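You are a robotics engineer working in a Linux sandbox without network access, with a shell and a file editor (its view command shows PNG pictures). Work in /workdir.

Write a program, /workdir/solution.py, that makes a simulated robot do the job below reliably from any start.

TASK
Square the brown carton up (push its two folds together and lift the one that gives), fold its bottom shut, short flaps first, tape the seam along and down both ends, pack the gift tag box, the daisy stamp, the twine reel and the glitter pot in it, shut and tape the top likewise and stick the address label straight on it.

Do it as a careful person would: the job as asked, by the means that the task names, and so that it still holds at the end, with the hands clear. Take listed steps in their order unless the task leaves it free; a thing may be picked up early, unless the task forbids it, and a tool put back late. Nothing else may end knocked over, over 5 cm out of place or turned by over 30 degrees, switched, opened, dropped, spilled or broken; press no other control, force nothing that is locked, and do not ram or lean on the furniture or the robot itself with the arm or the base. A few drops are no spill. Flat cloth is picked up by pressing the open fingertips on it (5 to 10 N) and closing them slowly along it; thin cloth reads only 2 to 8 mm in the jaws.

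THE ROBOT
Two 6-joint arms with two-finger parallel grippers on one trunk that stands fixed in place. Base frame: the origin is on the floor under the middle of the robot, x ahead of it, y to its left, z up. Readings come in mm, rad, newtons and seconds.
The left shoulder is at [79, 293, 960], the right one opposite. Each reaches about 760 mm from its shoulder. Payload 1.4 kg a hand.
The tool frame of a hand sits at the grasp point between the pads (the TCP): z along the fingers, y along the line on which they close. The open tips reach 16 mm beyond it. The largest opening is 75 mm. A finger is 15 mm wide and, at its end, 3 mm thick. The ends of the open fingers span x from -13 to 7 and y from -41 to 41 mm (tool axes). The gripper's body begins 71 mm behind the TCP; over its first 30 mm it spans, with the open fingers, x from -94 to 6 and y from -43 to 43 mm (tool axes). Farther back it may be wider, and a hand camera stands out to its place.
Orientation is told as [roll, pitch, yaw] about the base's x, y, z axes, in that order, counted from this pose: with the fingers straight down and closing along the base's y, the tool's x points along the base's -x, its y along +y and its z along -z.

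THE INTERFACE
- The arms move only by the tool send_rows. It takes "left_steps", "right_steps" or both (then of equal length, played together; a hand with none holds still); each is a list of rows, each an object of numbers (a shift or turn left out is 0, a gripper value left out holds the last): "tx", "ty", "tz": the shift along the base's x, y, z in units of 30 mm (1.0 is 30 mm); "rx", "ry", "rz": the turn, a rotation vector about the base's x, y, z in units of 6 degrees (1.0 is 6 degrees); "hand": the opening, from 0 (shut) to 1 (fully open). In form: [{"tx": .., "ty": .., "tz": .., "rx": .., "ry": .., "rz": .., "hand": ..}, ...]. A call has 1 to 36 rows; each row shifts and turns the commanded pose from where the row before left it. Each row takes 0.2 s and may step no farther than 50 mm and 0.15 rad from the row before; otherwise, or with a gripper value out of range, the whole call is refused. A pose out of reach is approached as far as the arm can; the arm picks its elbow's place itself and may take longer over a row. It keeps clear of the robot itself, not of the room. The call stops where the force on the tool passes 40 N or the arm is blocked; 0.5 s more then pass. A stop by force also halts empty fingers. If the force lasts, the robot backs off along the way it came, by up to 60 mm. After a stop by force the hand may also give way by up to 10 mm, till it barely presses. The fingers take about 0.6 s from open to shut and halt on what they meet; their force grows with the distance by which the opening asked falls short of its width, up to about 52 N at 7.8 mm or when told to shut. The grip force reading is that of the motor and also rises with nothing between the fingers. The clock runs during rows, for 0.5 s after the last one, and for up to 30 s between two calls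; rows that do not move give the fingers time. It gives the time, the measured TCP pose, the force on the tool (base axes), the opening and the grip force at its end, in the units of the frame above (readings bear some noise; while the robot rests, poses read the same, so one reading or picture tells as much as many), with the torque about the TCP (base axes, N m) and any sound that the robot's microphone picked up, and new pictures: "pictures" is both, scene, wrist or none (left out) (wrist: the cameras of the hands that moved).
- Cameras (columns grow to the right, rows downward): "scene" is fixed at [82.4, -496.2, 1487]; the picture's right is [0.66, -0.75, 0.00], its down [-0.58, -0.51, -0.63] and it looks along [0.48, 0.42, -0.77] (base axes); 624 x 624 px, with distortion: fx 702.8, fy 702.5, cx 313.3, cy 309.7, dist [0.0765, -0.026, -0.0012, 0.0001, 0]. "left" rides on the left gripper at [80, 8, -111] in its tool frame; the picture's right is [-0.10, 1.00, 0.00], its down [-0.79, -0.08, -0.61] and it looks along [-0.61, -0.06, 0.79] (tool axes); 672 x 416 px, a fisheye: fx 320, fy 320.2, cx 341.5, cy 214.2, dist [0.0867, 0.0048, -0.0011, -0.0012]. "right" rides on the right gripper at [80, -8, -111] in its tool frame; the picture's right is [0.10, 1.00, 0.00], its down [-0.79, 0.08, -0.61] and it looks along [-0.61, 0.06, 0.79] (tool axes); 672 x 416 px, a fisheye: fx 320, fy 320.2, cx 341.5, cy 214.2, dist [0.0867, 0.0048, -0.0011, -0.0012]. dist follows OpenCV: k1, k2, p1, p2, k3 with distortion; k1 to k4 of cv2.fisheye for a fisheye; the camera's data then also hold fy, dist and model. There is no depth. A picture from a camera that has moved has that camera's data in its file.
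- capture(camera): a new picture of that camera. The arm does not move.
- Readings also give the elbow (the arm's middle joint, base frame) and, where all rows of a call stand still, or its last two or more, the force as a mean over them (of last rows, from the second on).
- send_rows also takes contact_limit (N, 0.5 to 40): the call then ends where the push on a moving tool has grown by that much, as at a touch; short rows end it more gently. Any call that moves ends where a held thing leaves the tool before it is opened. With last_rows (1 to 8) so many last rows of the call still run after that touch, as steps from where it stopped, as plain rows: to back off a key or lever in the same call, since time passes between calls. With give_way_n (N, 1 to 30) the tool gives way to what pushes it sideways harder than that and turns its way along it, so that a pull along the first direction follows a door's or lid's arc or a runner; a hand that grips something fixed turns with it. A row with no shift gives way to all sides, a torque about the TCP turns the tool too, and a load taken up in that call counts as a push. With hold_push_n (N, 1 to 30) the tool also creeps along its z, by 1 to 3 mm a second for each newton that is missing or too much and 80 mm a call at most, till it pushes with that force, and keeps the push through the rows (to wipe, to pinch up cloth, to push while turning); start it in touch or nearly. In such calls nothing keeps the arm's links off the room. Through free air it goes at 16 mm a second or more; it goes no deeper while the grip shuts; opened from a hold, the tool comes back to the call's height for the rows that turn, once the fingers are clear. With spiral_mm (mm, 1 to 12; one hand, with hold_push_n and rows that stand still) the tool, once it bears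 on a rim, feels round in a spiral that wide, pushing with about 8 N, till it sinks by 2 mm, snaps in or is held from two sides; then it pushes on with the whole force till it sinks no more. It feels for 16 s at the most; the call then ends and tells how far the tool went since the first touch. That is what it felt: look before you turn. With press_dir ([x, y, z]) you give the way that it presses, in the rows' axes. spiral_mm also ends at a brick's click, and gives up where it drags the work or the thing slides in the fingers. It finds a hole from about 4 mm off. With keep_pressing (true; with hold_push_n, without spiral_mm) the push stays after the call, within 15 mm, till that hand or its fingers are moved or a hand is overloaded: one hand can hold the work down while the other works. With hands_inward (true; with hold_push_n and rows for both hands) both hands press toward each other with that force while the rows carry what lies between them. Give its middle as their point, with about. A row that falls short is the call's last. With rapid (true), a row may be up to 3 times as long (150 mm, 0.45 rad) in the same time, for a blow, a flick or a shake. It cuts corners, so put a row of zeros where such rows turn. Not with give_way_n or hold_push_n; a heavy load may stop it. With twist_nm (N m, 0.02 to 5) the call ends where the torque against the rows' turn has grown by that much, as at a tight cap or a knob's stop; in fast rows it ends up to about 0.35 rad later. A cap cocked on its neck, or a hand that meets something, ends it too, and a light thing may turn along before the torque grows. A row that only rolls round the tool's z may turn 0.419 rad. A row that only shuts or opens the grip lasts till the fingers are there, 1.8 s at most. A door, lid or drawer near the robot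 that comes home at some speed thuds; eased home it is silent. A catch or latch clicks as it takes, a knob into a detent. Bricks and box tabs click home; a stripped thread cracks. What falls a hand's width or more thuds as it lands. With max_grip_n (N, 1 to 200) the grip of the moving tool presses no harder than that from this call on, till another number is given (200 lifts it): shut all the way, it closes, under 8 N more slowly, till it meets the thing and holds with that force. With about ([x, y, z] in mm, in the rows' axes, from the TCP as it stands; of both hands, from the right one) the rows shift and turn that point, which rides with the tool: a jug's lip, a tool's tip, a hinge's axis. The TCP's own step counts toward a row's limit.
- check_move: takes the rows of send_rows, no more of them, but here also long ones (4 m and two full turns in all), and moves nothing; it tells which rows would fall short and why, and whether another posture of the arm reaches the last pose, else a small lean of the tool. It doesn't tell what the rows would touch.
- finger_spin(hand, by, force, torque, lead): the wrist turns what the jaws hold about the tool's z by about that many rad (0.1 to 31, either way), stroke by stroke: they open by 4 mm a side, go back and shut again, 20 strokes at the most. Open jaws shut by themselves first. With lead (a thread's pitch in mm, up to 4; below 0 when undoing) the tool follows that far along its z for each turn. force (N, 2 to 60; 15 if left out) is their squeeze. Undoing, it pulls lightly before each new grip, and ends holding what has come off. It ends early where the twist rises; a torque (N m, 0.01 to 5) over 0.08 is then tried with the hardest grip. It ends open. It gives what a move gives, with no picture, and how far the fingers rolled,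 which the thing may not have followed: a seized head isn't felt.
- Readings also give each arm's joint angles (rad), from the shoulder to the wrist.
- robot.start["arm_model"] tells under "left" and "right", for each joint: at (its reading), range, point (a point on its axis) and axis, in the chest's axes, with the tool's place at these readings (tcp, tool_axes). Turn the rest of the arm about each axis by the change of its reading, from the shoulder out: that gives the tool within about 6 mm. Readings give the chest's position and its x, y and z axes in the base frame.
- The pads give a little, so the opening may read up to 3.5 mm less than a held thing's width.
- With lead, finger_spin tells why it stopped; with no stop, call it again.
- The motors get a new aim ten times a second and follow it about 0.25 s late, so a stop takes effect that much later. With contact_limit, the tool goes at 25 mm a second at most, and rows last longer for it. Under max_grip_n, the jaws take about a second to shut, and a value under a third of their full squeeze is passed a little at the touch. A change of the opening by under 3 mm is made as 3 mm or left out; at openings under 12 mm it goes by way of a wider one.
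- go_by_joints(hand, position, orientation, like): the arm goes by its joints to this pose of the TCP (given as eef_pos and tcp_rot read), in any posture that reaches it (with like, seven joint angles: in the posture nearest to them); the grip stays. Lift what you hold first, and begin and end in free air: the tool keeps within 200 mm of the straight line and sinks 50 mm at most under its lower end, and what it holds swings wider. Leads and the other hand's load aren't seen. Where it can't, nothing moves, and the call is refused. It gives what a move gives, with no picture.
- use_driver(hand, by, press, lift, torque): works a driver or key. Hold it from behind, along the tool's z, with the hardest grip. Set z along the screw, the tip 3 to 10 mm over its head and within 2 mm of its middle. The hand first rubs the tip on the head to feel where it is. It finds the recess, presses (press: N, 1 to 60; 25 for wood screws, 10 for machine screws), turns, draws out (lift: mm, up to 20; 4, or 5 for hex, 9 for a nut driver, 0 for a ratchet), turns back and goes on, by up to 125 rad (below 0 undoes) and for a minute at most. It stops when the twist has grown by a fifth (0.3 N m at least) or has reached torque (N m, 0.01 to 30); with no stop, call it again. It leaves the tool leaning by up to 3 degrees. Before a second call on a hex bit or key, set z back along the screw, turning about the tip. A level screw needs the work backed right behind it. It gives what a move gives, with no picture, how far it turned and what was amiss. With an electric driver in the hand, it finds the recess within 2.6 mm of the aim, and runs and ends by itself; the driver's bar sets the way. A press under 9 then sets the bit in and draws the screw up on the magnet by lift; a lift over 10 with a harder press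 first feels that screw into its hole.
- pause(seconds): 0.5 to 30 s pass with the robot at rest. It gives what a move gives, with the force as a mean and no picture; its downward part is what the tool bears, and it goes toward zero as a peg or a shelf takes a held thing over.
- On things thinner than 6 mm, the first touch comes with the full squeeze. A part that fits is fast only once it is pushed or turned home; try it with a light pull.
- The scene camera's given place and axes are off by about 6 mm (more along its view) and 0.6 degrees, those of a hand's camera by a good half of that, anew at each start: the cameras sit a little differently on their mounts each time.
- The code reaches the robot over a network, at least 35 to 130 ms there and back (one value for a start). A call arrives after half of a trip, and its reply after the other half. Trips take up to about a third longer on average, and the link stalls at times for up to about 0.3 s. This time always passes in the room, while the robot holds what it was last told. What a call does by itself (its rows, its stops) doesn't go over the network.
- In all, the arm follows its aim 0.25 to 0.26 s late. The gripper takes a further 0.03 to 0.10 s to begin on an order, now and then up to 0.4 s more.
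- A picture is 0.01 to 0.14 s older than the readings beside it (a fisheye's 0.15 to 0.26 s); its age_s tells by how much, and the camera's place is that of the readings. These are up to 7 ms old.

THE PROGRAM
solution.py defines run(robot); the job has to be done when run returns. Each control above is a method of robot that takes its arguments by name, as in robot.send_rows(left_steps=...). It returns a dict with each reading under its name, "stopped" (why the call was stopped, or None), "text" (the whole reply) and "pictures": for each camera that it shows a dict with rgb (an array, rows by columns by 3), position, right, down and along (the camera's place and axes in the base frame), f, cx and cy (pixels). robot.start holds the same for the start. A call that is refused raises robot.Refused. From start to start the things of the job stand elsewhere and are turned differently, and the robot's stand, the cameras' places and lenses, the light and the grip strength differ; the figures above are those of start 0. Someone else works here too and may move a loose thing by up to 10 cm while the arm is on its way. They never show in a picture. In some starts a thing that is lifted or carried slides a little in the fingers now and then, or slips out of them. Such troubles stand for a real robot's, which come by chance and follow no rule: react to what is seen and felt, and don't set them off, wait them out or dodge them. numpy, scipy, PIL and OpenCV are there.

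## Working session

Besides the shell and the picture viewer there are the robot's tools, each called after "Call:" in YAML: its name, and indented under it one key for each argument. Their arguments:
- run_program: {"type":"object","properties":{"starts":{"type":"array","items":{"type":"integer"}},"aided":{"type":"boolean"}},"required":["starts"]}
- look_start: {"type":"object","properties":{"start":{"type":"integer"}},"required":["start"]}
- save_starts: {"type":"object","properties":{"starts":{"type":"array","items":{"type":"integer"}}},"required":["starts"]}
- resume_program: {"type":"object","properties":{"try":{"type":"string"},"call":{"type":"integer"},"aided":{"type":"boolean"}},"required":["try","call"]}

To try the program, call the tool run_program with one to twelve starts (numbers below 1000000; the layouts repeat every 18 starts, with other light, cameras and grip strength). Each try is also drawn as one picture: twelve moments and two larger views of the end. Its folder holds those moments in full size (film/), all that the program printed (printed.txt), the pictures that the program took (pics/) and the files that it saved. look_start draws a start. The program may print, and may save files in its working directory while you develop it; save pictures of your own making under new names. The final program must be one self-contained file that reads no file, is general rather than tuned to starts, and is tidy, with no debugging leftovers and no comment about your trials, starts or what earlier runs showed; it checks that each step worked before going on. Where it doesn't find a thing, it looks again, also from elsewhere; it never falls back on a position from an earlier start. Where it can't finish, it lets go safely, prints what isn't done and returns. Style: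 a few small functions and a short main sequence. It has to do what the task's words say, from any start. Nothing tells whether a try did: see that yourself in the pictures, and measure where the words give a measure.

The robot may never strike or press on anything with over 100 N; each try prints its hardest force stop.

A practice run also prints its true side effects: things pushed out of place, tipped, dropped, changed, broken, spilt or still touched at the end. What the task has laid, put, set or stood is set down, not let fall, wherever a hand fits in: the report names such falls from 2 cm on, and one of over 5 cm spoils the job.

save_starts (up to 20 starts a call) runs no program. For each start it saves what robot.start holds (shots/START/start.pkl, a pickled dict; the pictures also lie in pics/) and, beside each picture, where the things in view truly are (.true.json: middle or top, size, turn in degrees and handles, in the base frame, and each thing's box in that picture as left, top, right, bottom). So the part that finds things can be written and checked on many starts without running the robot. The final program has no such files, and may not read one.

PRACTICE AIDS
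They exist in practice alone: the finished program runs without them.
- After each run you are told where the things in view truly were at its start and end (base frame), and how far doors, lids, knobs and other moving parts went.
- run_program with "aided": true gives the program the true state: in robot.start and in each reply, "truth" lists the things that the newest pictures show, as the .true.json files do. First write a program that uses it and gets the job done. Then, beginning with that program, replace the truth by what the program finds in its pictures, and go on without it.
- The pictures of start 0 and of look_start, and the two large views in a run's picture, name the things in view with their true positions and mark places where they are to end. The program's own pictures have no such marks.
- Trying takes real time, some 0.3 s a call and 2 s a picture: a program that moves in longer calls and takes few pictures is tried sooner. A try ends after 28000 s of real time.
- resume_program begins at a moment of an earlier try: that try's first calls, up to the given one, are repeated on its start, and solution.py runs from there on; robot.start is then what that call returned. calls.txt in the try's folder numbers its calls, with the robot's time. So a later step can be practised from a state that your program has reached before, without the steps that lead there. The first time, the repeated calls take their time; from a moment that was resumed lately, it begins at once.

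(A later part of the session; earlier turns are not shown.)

View /workdir/v/a.png

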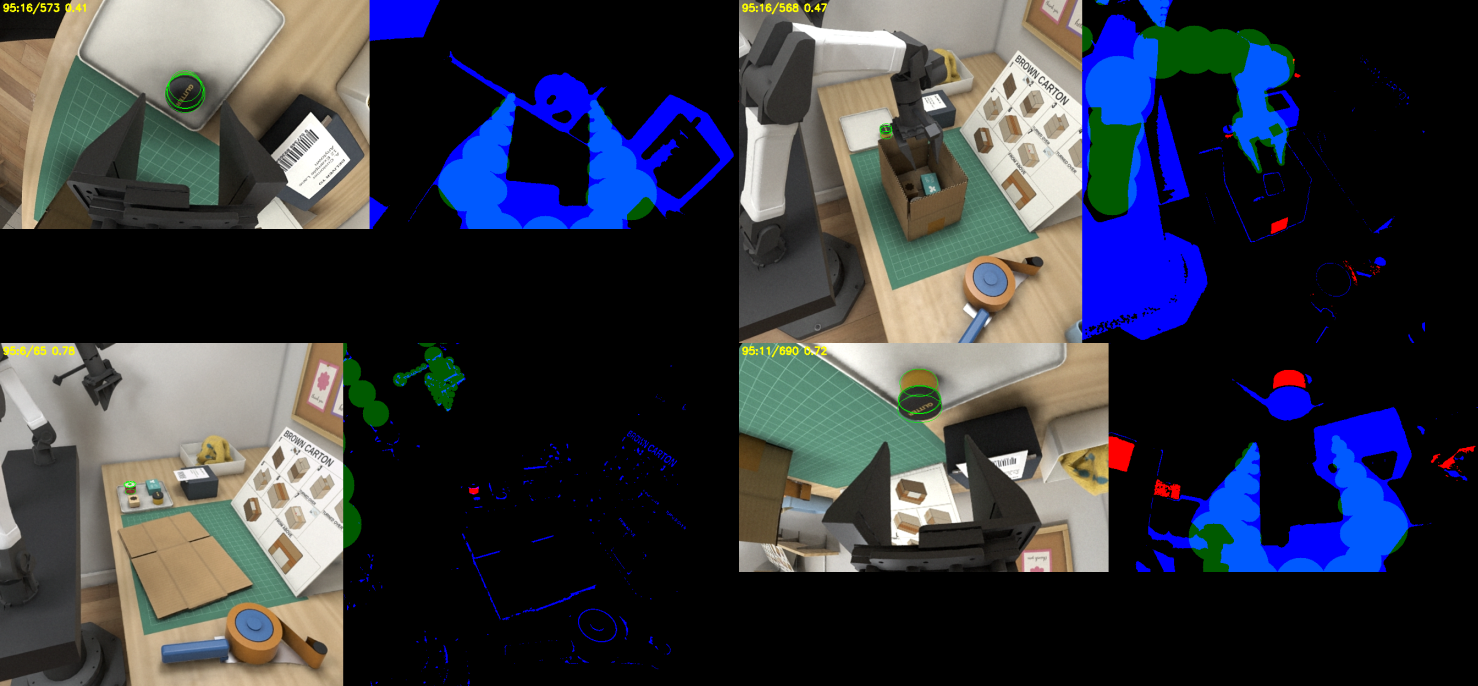

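```bash
cd /workdir; ls; wc -l src/*.py; cat src/a_geom.py src/b_arm.py src/b_room.py
```

```text
__pycache__
build.sh
dev
go.sh
lg.sh
pics
runs
shots
solution.py
src
start0
truthtab.py
v
   150 src/a_geom.py
   163 src/b_arm.py
   186 src/b_room.py
   214 src/c_rig.py
   162 src/d_mat.py
    63 src/e_cal.py
   137 src/e_find.py
    49 src/f_a_model.py
   152 src/f_b_see.py
   290 src/f_c_fold.py
   165 src/g_gun.py
    94 src/h_pack.py
    63 src/i_label.py
   267 src/y_job.py
     9 src/z_run.py
  2164 total
import copy
import itertools

import cv2
import numpy as np
from scipy import ndimage, stats
from scipy.optimize import least_squares
from scipy.spatial import cKDTree
from scipy.spatial.transform import Rotation

TABLE = 740.0
X, Y, Z = np.eye(3)
DOWN = np.diag([-1.0, 1.0, -1.0])


class Trouble(Exception):
    """A step could not be done."""


# ---------------------------------------------------------------- geometry

def vec(*values):
    return np.array(values, float)


def unit(v):
    return v / np.linalg.norm(v, axis=-1, keepdims=True)


def turn(axis, degrees):
    """The rotation about an axis by one angle, or by each of many."""
    K, a = np.cross(np.eye(3), axis), np.radians(degrees)[..., None, None]
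    return np.eye(3) + np.sin(a) * K + (1 - np.cos(a)) * (K @ K)


def rotvec(R):
    return Rotation.from_matrix(R).as_rotvec()


def pose(p=(0, 0, 0), R=np.eye(3)):
    T = np.zeros(np.broadcast_shapes(np.shape(p)[:-1], R.shape[:-2]) + (4, 4))
    T[..., :3, :3], T[..., :3, 3], T[..., 3, 3] = R, p, 1
    return T


def inv(T):
    return np.linalg.inv(T)


def apply(T, points):
    return np.asarray(points, float) @ T[:3, :3].T + T[:3, 3]


def nudge(six):
    """The small motion given by a shift (mm) and a rotation vector (rad)."""
    return pose(six[:3], Rotation.from_rotvec(six[3:6]).as_matrix())


def flat_pose(x, y, degrees, z=TABLE):
    return pose((x, y, z), turn(Z, degrees))


def heading(T):
    return np.degrees(np.arctan2(T[1, 0], T[0, 0]))


def wrap(degrees, period=360):
    return (degrees + period / 2) % period - period / 2


def between(A, B, share):
    R = Rotation.from_rotvec(share * rotvec(B[:3, :3] @ A[:3, :3].T)).as_matrix() @ A[:3, :3]
    return pose(A[:3, 3] + share * (B[:3, 3] - A[:3, 3]), R)


def slide(start, goal, shares):
    return np.array([between(start, goal, share) for share in shares])


def gap(A, B):
    """Distance (mm) and angle (degrees) from one pose to another."""
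    return vec(np.linalg.norm(B[:3, 3] - A[:3, 3]), np.degrees(np.linalg.norm(rotvec(B[:3, :3] @ A[:3, :3].T))))


def within(A, B, mm, degrees):
    return all(gap(A, B) < (mm, degrees))


class View:
    """A picture with the lens and the place of its camera."""

    def __init__(self, picture, T=None, gains=1):
        self.rgb = picture["rgb"]
        self.tint(gains)
        self.focal = vec(picture["f"], picture["fy"])
        self.centre = vec(picture["cx"], picture["cy"])
        self.dist = np.array(picture["dist"], float)
        self.fisheye = picture["model"] == "fisheye"
        axes = np.column_stack([picture[k] for k in ("right", "down", "along")])
        self.told = pose(picture["position"], Rotation.from_matrix(axes).as_matrix())
        self.T = self.told if T is None else T
        self.clear = np.ones(self.rgb.shape[:2], np.float32)

    def tint(self, gains):
        self.rgb = np.clip(self.rgb * np.float32(gains), 0, 255).astype(np.uint8)

    def cover(self, centres, radii):
        """Marks the parts of the picture that these balls hide."""
        for pixel, size in zip(self.project(centres), radii * self.focal[0] / np.linalg.norm(centres - self.T[:3, 3], axis=1)):
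            cv2.circle(self.clear, tuple(map(int, pixel)), int(size), 0, -1)

    def project(self, points, T=None):
        """Pixels of points; those behind the camera land far outside the picture."""
        p = apply(inv(self.T if T is None else T), points)
        x, y, z = p[..., 0], p[..., 1], p[..., 2]
        k = self.dist
        if self.fisheye:
            r = np.hypot(x, y) + 1e-9
            a = np.arctan2(r, z)
            s = a * (1 + k[0] * a**2 + k[1] * a**4 + k[2] * a**6 + k[3] * a**8) / r
            u, v, seen = x * s, y * s, a < 1.35
        else:
            x, y = x / np.maximum(z, 1), y / np.maximum(z, 1)
            r2 = x * x + y * y
            s = 1 + k[0] * r2 + k[1] * r2**2 + k[4] * r2**3
            u = x * s + 2 * k[2] * x * y + k[3] * (r2 + 2 * x * x)
            v = y * s + k[2] * (r2 + 2 * y * y) + 2 * k[3] * x * y
            seen = r2 < 1.2
        return np.where(seen[..., None], np.stack([u, v], -1) * self.focal + self.centre, -9999.0)

    def rays(self, pixels):
        K = vec(self.focal[0], 0, self.centre[0], 0, self.focal[1], self.centre[1], 0, 0, 1).reshape(3, 3)
        undistort = cv2.fisheye.undistortPoints if self.fisheye else cv2.undistortPoints
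        xy = undistort(np.asarray(pixels, float).reshape(-1, 1, 2), K, self.dist).reshape(-1, 2)
        return unit(np.column_stack([xy, np.ones(len(xy))])) @ self.T[:3, :3].T

    def at_height(self, pixels, z):
        d = self.rays(pixels)
        return self.T[:3, 3] + d * ((z - self.T[2, 3]) / d[:, 2:])

    def sample(self, image, points, T=None):
        px = self.project(points, T).astype(np.float32)
        px = px.reshape(px.shape[0], -1, 2)
        out = cv2.remap(image, px[..., 0], px[..., 1], cv2.INTER_LINEAR)
        return out.reshape(np.shape(points)[:-1] + image.shape[2:])

    def rectify(self, image, plane, xs, ys):
        """The image as it falls on the x-y plane of a frame: rows follow ys, columns xs."""
        gx, gy = np.meshgrid(xs, ys)
        return self.sample(image, apply(plane, np.stack([gx, gy, 0 * gx], -1)))


# ---------------------------------------------------------------- arms

LINKS = vec([0, 0, 0], [20, 0, 0], [0, 0, 264], [245, 0, 60], [74, 0, 0], [0, 0, 0])
AXES = vec(Z, Y, Y, Y, Z, X)
FLANGE = pose((166.3, 0, -44), vec([0, 0, 1], [0, 1, 0], [-1, 0, 0]))
LOW = vec(-2.5, -1.536, -1.536, -1.536, -1.536, -2.06)
HIGH = vec(2.5, 2.06, 1.483, 1.536, 1.536, 2.06)
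MASSES = vec(0, 1.3, 0.9, 0.46, 0.35, 0.8)
CENTRES = vec([0, 0, 0], [0, 0, 132], [125, 0, 55], [60, 0, 0], [10, 0, 0], [80, 0, 0])
SAG = np.radians([0.07, 0.07, 0.06, 0.3, 0.45, 0.45])
STIFFNESS = vec(80, 80, 80, 10, 10, 10)
FRICTION = np.radians([0.22, 0.55, 0.4, 0.4, 0.35, 0.35])
TIP = vec(-3, 0, 16)
# Spread of an arm's unknowns: joint offsets, camera mount, stand, sag.
SPREAD = np.r_[np.radians([0.4, 0.4, 0.4, 2.5, 2.5, 2.5]), [2.5] * 3, [0.005] * 3, 15, 15, 3, 0.001, 0.001, 0.006, SAG * 0.3]


class Arm:
    """One arm: its kinematics, the errors of its readings and the pose that it was last told."""

    def __init__(self, side):
        self.side = side
        self.sign = 1 if side == "right" else -1
        self.base = vec(60, -300 * self.sign, 960)
        self.aim = None
        self.opening = 1.0
        self.errors, self.gains = np.zeros(len(SPREAD)), 1
        self.goal, self.push, self.slack = None, np.zeros(3), np.zeros(6)
        self.unload()

    def unload(self):
        """Forgets what the hand holds: its name, the grip on it, where it was taken, the balls that cover it and its weight."""
        self.load = self.grip = self.taken_at = None
        self.held, self.weight, self.weight_at, self.point = np.zeros((0, 4)), 0.0, TIP, TIP

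    def read(self, reply):
        def get(name):
            return np.array(reply[f"{self.side}_{name}"], float)

        self.reading = pose(get("eef_pos"), Rotation.from_euler("xyz", get("tcp_rot")).as_matrix() @ DOWN)
        self.force, self.width = get("wrist_force"), float(get("gripper_width"))
        q = get("joint angles")
        self.q = vec(self.sign * q[0], q[1], q[3] - np.pi / 2, q[4], self.sign * (np.pi / 2 - q[5]), self.sign * q[6])
        if self.aim is None:
            self.aim = self.goal = self.reading
            self.wanted = self.q

    def frames(self, q):
        """The poses of the six links and of the tool."""
        out = [pose(self.base)]
        for k in range(6):
            out.append(out[-1] @ pose(LINKS[k], turn(AXES[k], np.degrees(q[..., k]))))
        return out[1:] + [out[-1] @ FLANGE]

    def joints(self, T):
        """Joint angles for tool poses, and their least distance from a limit (negative: out of reach)."""
        W = T @ inv(FLANGE)
        x, y, z = np.moveaxis(W[..., :3, 3] - self.base, -1, 0)
        yaw = np.arctan2(y, x)
        R = turn(Z, -np.degrees(yaw)) @ W[..., :3, :3]
        swing = np.arcsin(np.clip(R[..., 1, 0], -1, 1))
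        pitch = (np.arctan2(-R[..., 2, 0], R[..., 0, 0]) + np.pi / 2) % (2 * np.pi) - np.pi / 2
        roll = np.arctan2(-R[..., 1, 2], R[..., 1, 1])
        r, h = np.hypot(x, y) - 20 - 74 * np.cos(pitch), z + 74 * np.sin(pitch)
        upper, fore, span = 264.0, np.hypot(245, 60), np.hypot(r, h)
        bend = np.arccos(np.clip((span**2 - upper**2 - fore**2) / (2 * upper * fore), -1, 1))
        shoulder = np.arctan2(r, h) - np.arctan2(fore * np.sin(bend), upper + fore * np.cos(bend))
        elbow = bend - np.arctan2(245, 60)
        q = np.stack([yaw, shoulder, elbow, pitch - shoulder - elbow, swing, roll], -1)
        low, high = LOW + np.maximum(self.errors[:6], 0), HIGH + np.minimum(self.errors[:6], 0)
        return q, np.minimum(np.minimum(q - low, high - q).min(-1), (upper + fore - 2 - span) / 100)

    def weight_torques(self, q):
        frames = np.array(self.frames(q)[:6])
        centres = np.einsum("nij,nj->ni", frames[:, :3, :3], CENTRES) + frames[:, :3, 3]
        outer = np.triu(np.ones((6, 6))) * MASSES
        moments = outer @ centres - outer.sum(1)[:, None] * frames[:, :3, 3]
        return np.einsum("ni,nij,nj->n", np.cross(moments, -0.00981 * Z), frames[:, :3, :3], AXES)

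    def true(self, told=None, errors=None):
        """Where the tool really is when it reads the pose told."""
        e = self.errors if errors is None else errors
        q = self.joints(self.reading if told is None else told)[0]
        T = self.frames(q + e[:6] + (SAG + e[18:]) * self.weight_torques(q))[-1]
        return pose(self.base) @ nudge(e[12:18]) @ pose(-self.base) @ T

    def told(self, T):
        """The reading at which the tool really has the pose T."""
        told = T
        for _ in range(3):
            told = told @ inv(self.true(told)) @ T
        return told

    def torques(self, q):
        """The joint torques (N m) that the push and the thing held ask for."""
        return (self.levers(q, self.point) @ self.push + self.levers(q, self.weight_at) @ Z * self.weight) / 1000

    def command(self, T, push):
        """The pose to tell, so that the soft joints bring the tool to T and it pushes there with this force."""
        q = self.joints(self.told(T))[0]
        self.slack = np.clip(self.slack + 4 * (q - self.wanted), -FRICTION, FRICTION)
        self.goal, self.push, self.wanted = T, push, q
        if push.any():
            self.push = push * min(self.strength(q, unit(push)) / np.linalg.norm(push), 1)
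        return self.frames(q + self.slack + self.torques(q) * (1 / STIFFNESS + SAG))[-1]

    def levers(self, q, point):
        """How a point of the tool moves (mm) as each joint turns."""
        frames = np.stack(self.frames(q), -3)
        axes = np.einsum("...nij,nj->...ni", frames[..., :6, :3, :3], AXES)
        return np.cross(axes, (frames[..., 6:, :3, :3] @ point + frames[..., 6:, :3, 3]) - frames[..., :6, :3, 3])

    def strength(self, q, way):
        """The hardest push (N) for which the hand does not trail its command so far that the arm counts as blocked."""
        turns = self.levers(q, self.point) @ way * (1 / STIFFNESS + SAG) / 1000
        give = np.linalg.norm(np.einsum("...n,...ni->...i", turns, self.levers(q, np.zeros(3))), axis=-1)
        return 72 / np.maximum(give - 2.5, 2.5)

    def accept(self):
        """Takes the place at which the hand has come to rest in free air as the one that was asked for."""
        self.goal, self.push = self.now(), np.zeros(3)
        self.wanted = self.joints(self.told(self.goal))[0]
        self.aim = self.command(self.goal, self.push)

    def now(self):
        """Where the tool really is, with the give of the links under its load."""
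        return self.true(self.frames(self.q - SAG * self.torques(self.q))[-1])

    def lag(self):
        """How far the working point is short of its goal, and the further push that would take it there."""
        levers = self.levers(self.q, self.point)
        short = apply(self.goal, self.point) - apply(self.now(), self.point)
        return short, np.linalg.solve(levers.T * (1 / STIFFNESS + SAG) @ levers / 1000 + np.eye(3), short)

    def camera(self, view, reading, errors=None):
        e = self.errors if errors is None else errors
        return self.true(reading, e) @ inv(reading) @ view.told @ nudge(e[6:12])

    def margin(self, T):
        return self.joints(T)[1]

    def bearing(self, p):
        return np.degrees(np.arctan2(p[1] - self.base[1], p[0] - self.base[0]))


def facing(along, camera_side):
    """The tool's axes with the fingers along one direction and the camera on the given side."""
    z = unit(vec(*along))
    x = unit(camera_side - z * (z @ camera_side))
    return np.column_stack([x, np.cross(z, x), z])


def tip_at(point, R):
    return pose(point - R @ TIP, R)


def touch(points, normals, R):
    """Poses in which the end of the shut fingers lies on surfaces, and how steeply the fingers' sides rise from them."""
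    x, y, z = np.moveaxis(np.einsum("...ij,...i->...j", R, normals), -1, 0)
    corner = np.stack([10 * np.tanh(5 * x), 3 * np.tanh(5 * y), 0 * z], -1)
    return tip_at(points + np.einsum("...ij,...j->...i", R, corner), R), -z - 0.75 * np.maximum(x, 0) - 0.2 * np.abs(y)


# ---------------------------------------------------------------- keeping clear

# Balls (x, y, z, radius) that cover the arm: one open finger, the hand, the wrist and the two long links.
FINGER = vec([-7, 2, 13, 3], [3, 2, 13, 3], [-13, 3, 3, 4], [2, 3, 3, 5], [-21, 5, -9, 6], [1, 5, -9, 6], [-10, 6, -16, 7],
             [-33, 7, -25, 8], [-1, 7, -25, 8], [-18, 8, -32, 9], [-48, 10, -42, 11], [-3, 10, -42, 11], [-26, 12, -52, 13],
             [-80, 13, -62, 14], [-56, 14, -62, 15], [-6, 14, -62, 15])
HAND = vec(*[[x, y, -78, 18] for x in (-79, -44, -9) for y in (-30, 0, 30)], [-84, 0, -102, 16], [-44, 0, -108, 31], [-44, 0, -138, 31],
           [0, 0, -124, 9], [20, 0, -124, 9], [40, 0, -124, 9], [60, 0, -124, 9], [87, 0, -123, 22])
WRIST = vec([0, 0, 0, 42], [45, 0, 10, 42], [55, 0, 65, 45])
FOREARM = vec([0, 0, 0, 50], [60, 0, 55, 40], [120, 0, 60, 38], [180, 0, 60, 38])
UPPER_ARM = vec([0, 0, 70, 45], [0, 0, 135, 45], [0, 0, 200, 45])

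# Boxes (two corners each) that cover the things, each in its own frame. The table and the room have the mat's frame.
TABLE_EDGE = -245
SHAPES = {"table": [((TABLE_EDGE, -900, -200), (500, 640, 0))],
          "room": [((-1500, 630, -700), (700, 900, 1500)), ((70, 400, 0), (330, 630, 130)), ((130, -700, 0), (400, -430, 100))],
          "trunk": [((-300, -400, 0), (150, 400, 900)), ((-900, -900, 1380), (1200, 900, 1900))],
          "leaflet": [((0, -230, 0), (150, 230, 360))], "tray": [((-92, -92, 0), (92, 92, 14))],
          "feeder": [((-34, -62, -75), (88, 62, 1))], "label": [((-57, -38, -2), (0, 38, 3))],
          "gun": [((-153, -27, -29), (-20, -5, 16)), ((-15, -33, -29), (89, 64, 29)), ((80, -60, -29), (154, 30, 27))],
          "gift tag box": [((-35, -22.5, 0), (35, 22.5, 28))], "daisy stamp": [((-25, -18, 0), (25, 18, 25))],
          "twine reel": [((-20, -20, 0), (20, 20, 34))], "glitter pot": [((-18, -18, 0), (18, 18, 34))]}


def balls(arm, q, opening=None):
    """Centres and radii of the balls that cover an arm and what it holds."""
    parts = {6: np.vstack([FINGER, FINGER * (1, -1, 1, 1), HAND, arm.held]), 3: WRIST, 2: FOREARM, 1: UPPER_ARM}
    frames = arm.frames(q)
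    centres = [part[:, :3] @ np.swapaxes(frames[k][..., :3, :3], -1, -2) + frames[k][..., None, :3, 3] for k, part in parts.items()]
    apart = 37.5 * np.asarray(arm.opening if opening is None else opening)[..., None, None] * frames[6][..., None, :3, 1]
    centres[0][..., :32, :] += apart * np.repeat((1, -1), 16)[:, None]
    return np.concatenate(centres, -2), np.concatenate([part[:, 3] for part in parts.values()])


def block(T, low, high):
    """A box between two corners in a frame."""
    low, high = vec(*low), vec(*high)
    return inv(T @ pose((low + high) / 2)).astype(np.float32), np.abs(high - low).astype(np.float32) / 2


def blocks_of(name, T):
    return [block(T, low, high) for low, high in SHAPES[name]]


def distances(points, blocks):
    """Signed distance of each point from the nearest block."""
    points, least = points.astype(np.float32), np.float32(1e3)
    for T, half in blocks:
        beyond = np.abs(points @ np.swapaxes(T[..., :3, :3], -1, -2) + T[..., None, :3, 3]) - half
        outside = np.maximum(beyond, 0)
        deepest = np.maximum(np.maximum(beyond[..., 0], beyond[..., 1]), beyond[..., 2])
        least = np.minimum(least, np.sqrt(np.einsum("...i,...i", outside, outside)) + np.minimum(deepest, 0))
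    return least


def arm_blocks(arm, T=None, opening=None):
    """Blocks that cover an arm, for the other one to avoid."""
    frames = arm.frames(arm.joints(arm.goal if T is None else T)[0])
    wide = 37.5 * (arm.opening if opening is None else opening)
    return [block(frames[6], (-25, -wide - 8, -12), (8, wide + 8, 16)), block(frames[6], (-55, -wide - 20, -45), (8, wide + 20, -12)),
            block(frames[6], (-94, -wide - 30, -112), (8, wide + 30, -45)), block(frames[6], (-75, -30, -166), (-13, 30, -112)),
            block(frames[6], (-13, -20, -142), (105, 20, -104)), block(frames[3], (-38, -38, -38), (98, 38, 105)),
            block(frames[2], (-40, -38, 0), (245, 38, 98)), block(frames[1], (-45, -45, 0), (45, 45, 300))]


def room_left(arm, q, blocks, opening=None, touching=False):
    """The least gap between an arm and the blocks. At work, the fingertips may touch and the rest needs ever more room."""
    centres, radii = balls(arm, q, opening)
    if touching:
        radii = radii + np.r_[np.tile(np.clip((4 - FINGER[:, 2]) * 0.1, -8, 6) - 12 * (FINGER[:, 2] > 0), 2), np.full(len(radii) - 32, 6)]
    return (distances(centres, blocks) - radii).min(-1)


def orientations(step=15):
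    """Tool axes in all directions that point level or downward, each at all rolls."""
    leans = [turn(Z, spin) @ turn(Y, -lean) @ turn(Z, -spin) for lean in range(0, 106, step * 2 // 3)
             for spin in np.linspace(0, 360, int(360 / step * np.sin(np.radians(lean))) + 1, endpoint=False)]
    return (np.array(leans)[:, None] @ turn(Z, np.arange(0, 360, step)) @ DOWN).reshape(-1, 3, 3)


ORIENTATIONS = orientations()
DOWNWARD = ORIENTATIONS[ORIENTATIONS[:, 2, 2] < -0.3]
TURNS, NEIGHBOURS = cKDTree(DOWNWARD.reshape(-1, 9)).query(DOWNWARD.reshape(-1, 9), 19)
TURNS = 15 * TURNS**2


def rate(arm, paths, blocks, opening=None, touching=True):
    """Marks for paths (path, step, pose) by their distance from the joints' limits and from things: below 0 is no good."""
    q, margin = arm.joints(paths)
    marks = (margin.min(1) - 0.04) * 60
    marks[np.abs(np.diff(q, axis=1)).max((1, 2), initial=0) > 1.5] = -99
    good = marks > (0 if (marks > 1).sum() > 20 else -2)
    marks[~good] -= 50
    if good.any():
        gaps = room_left(arm, q[good], blocks, opening, touching).min(1)
        worst = np.minimum(marks[good], gaps)
        marks[good] = np.where(worst < 0, worst, 1 / (1 / (np.abs(marks[good]) + 1e-3) + 1 / (np.abs(gaps) + 1e-3) + 0.05))
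    return marks


def route(arm, goal, blocks, want=14):
    """Joint angles on a clear way from where the arm is to the goal: direct, or by one or two places in between."""
    start, end = arm.joints(arm.goal)[0], arm.joints(goal)[0]
    ends = room_left(arm, np.array([start, end]), blocks)
    shares, spread = np.linspace(0, 1, 17)[:, None], 0

    def clear(a, b):
        q = a[..., None, :] + shares * (b - a)[..., None, :]
        need = np.minimum(*[least - 2 + 40 * np.abs(q - at).max(-1) for least, at in zip(ends, (start, end))])
        return (room_left(arm, q, blocks) > np.minimum(need, want * (1 - spread))).all(-1)

    if clear(start, end):
        return [end]
    rng = np.random.default_rng(0)
    for spread in (0.1, 0.2, 0.3, 0.45, 0.6):
        hands = arm.frames(start + rng.choice((0, 0, 0.2, 0.5, 0.8, 1, 1), (240, 1)) * (end - start))[-1]
        lifts = rng.normal(0, 100 * spread, (240, 3)) + rng.random((240, 1)) * (120 + 300 * spread) * Z
        turns = Rotation.from_rotvec(rng.normal(0, spread, (240, 3))).as_matrix()
        vias, margin = arm.joints(pose(lifts) @ hands @ pose(-60 * rng.random((240, 1)) * Z, turns))
        vias = vias[margin > 0.08]
        vias = vias[room_left(arm, vias, blocks) > want * (1 - spread)]
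        firsts, lasts = vias[clear(start, vias)], vias[clear(vias, end)]
        ways = [(a, b) for a in firsts for b in lasts]
        ways.sort(key=lambda way: np.linalg.norm(np.diff([start, *way, end], axis=0) * (2, 2, 2, 1, 1, 0.5), axis=1).sum())
        for a, b in ways[:80]:
            if clear(a, b):
                return [a, b, end]
    raise Trouble(f"the {arm.side} arm found no clear way")


# A plan is (merit, mark, path): the mark tells how much room the path leaves, the merit also counts what it costs.

def best(arm, paths, blocks, opening, cost=0):
    """The plan for the best of many paths for a hand at work."""
    marks = rate(arm, paths, blocks, opening)
    merits = np.where(marks > 0, 100 + marks - cost, marks - np.asarray(cost) / 10)
    k = np.argmax(merits)
    return merits[k], marks[k], paths[k]


def cheapest(costs, stiffness):
    """The total cost and the chain of neighbouring tool axes, one a step, that costs least."""
    totals, sources = costs[:, 0], []
    for cost in costs.T[1:]:
        ways = totals[NEIGHBOURS] + stiffness * TURNS
        sources.append(np.take_along_axis(NEIGHBOURS, ways.argmin(1)[:, None], 1)[:, 0])
        totals = ways.min(1) + cost
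    chosen = [totals.argmin()]
    for source in reversed(sources):
        chosen.insert(0, source[chosen[0]])
    return totals.min(), chosen


def smoothest(arm, poses, blocks, opening, costs, stiffness=1):
    """The plan that takes at each step one of the poses (axes, step), keeping clear and turning little."""
    steps = np.arange(poses.shape[1])
    blocks = [[(T[k] if T.ndim > 2 else T, half) for T, half in blocks] for k in steps]
    marks = np.column_stack([rate(arm, poses[:, k:k + 1], blocks[k], opening) for k in steps])
    costs = costs + np.where(marks > 0, 10 / (np.abs(marks) + 0.5), 30 - 20 * marks)
    for _ in range(25):
        total, chosen = cheapest(costs, stiffness)
        path, marked = poses[chosen, steps], marks[chosen, steps]
        turns = {k: rate(arm, slide(poses[chosen[k - 1], k], path[k], (0.3, 0.7))[None], blocks[k], opening)[0] for k in steps[1:] if chosen[k] != chosen[k - 1]}
        cuts = [k for k, mark in turns.items() if mark < 0.7 * marked[k - 1:k + 1].min()]
        if not cuts or marked.min() < -3:
            break
        for k in cuts:
            costs[chosen[k - 1:k + 1], (k - 1, k)] += 2
    return 100 - total - 10 * len(cuts), min([*marked, *turns.values()]), path


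def near(wanted, degrees):
    """The tool axes within an angle of the wanted ones, and how far off each is."""
    offs = np.degrees(np.linalg.norm(rotvec(ORIENTATIONS @ wanted.T), axis=1))
    return np.concatenate([[wanted], ORIENTATIONS[offs < degrees]]), np.r_[0, offs[offs < degrees]]


def weakness(arm, T, push, way=-Z):
    """By how many newtons a hand in these poses falls short of pushing so hard."""
    return np.maximum(push - arm.strength(arm.joints(T)[0], way), 0)


def lifted(T):
    return pose(40 * Z) @ T @ pose(-20 * Z)
```

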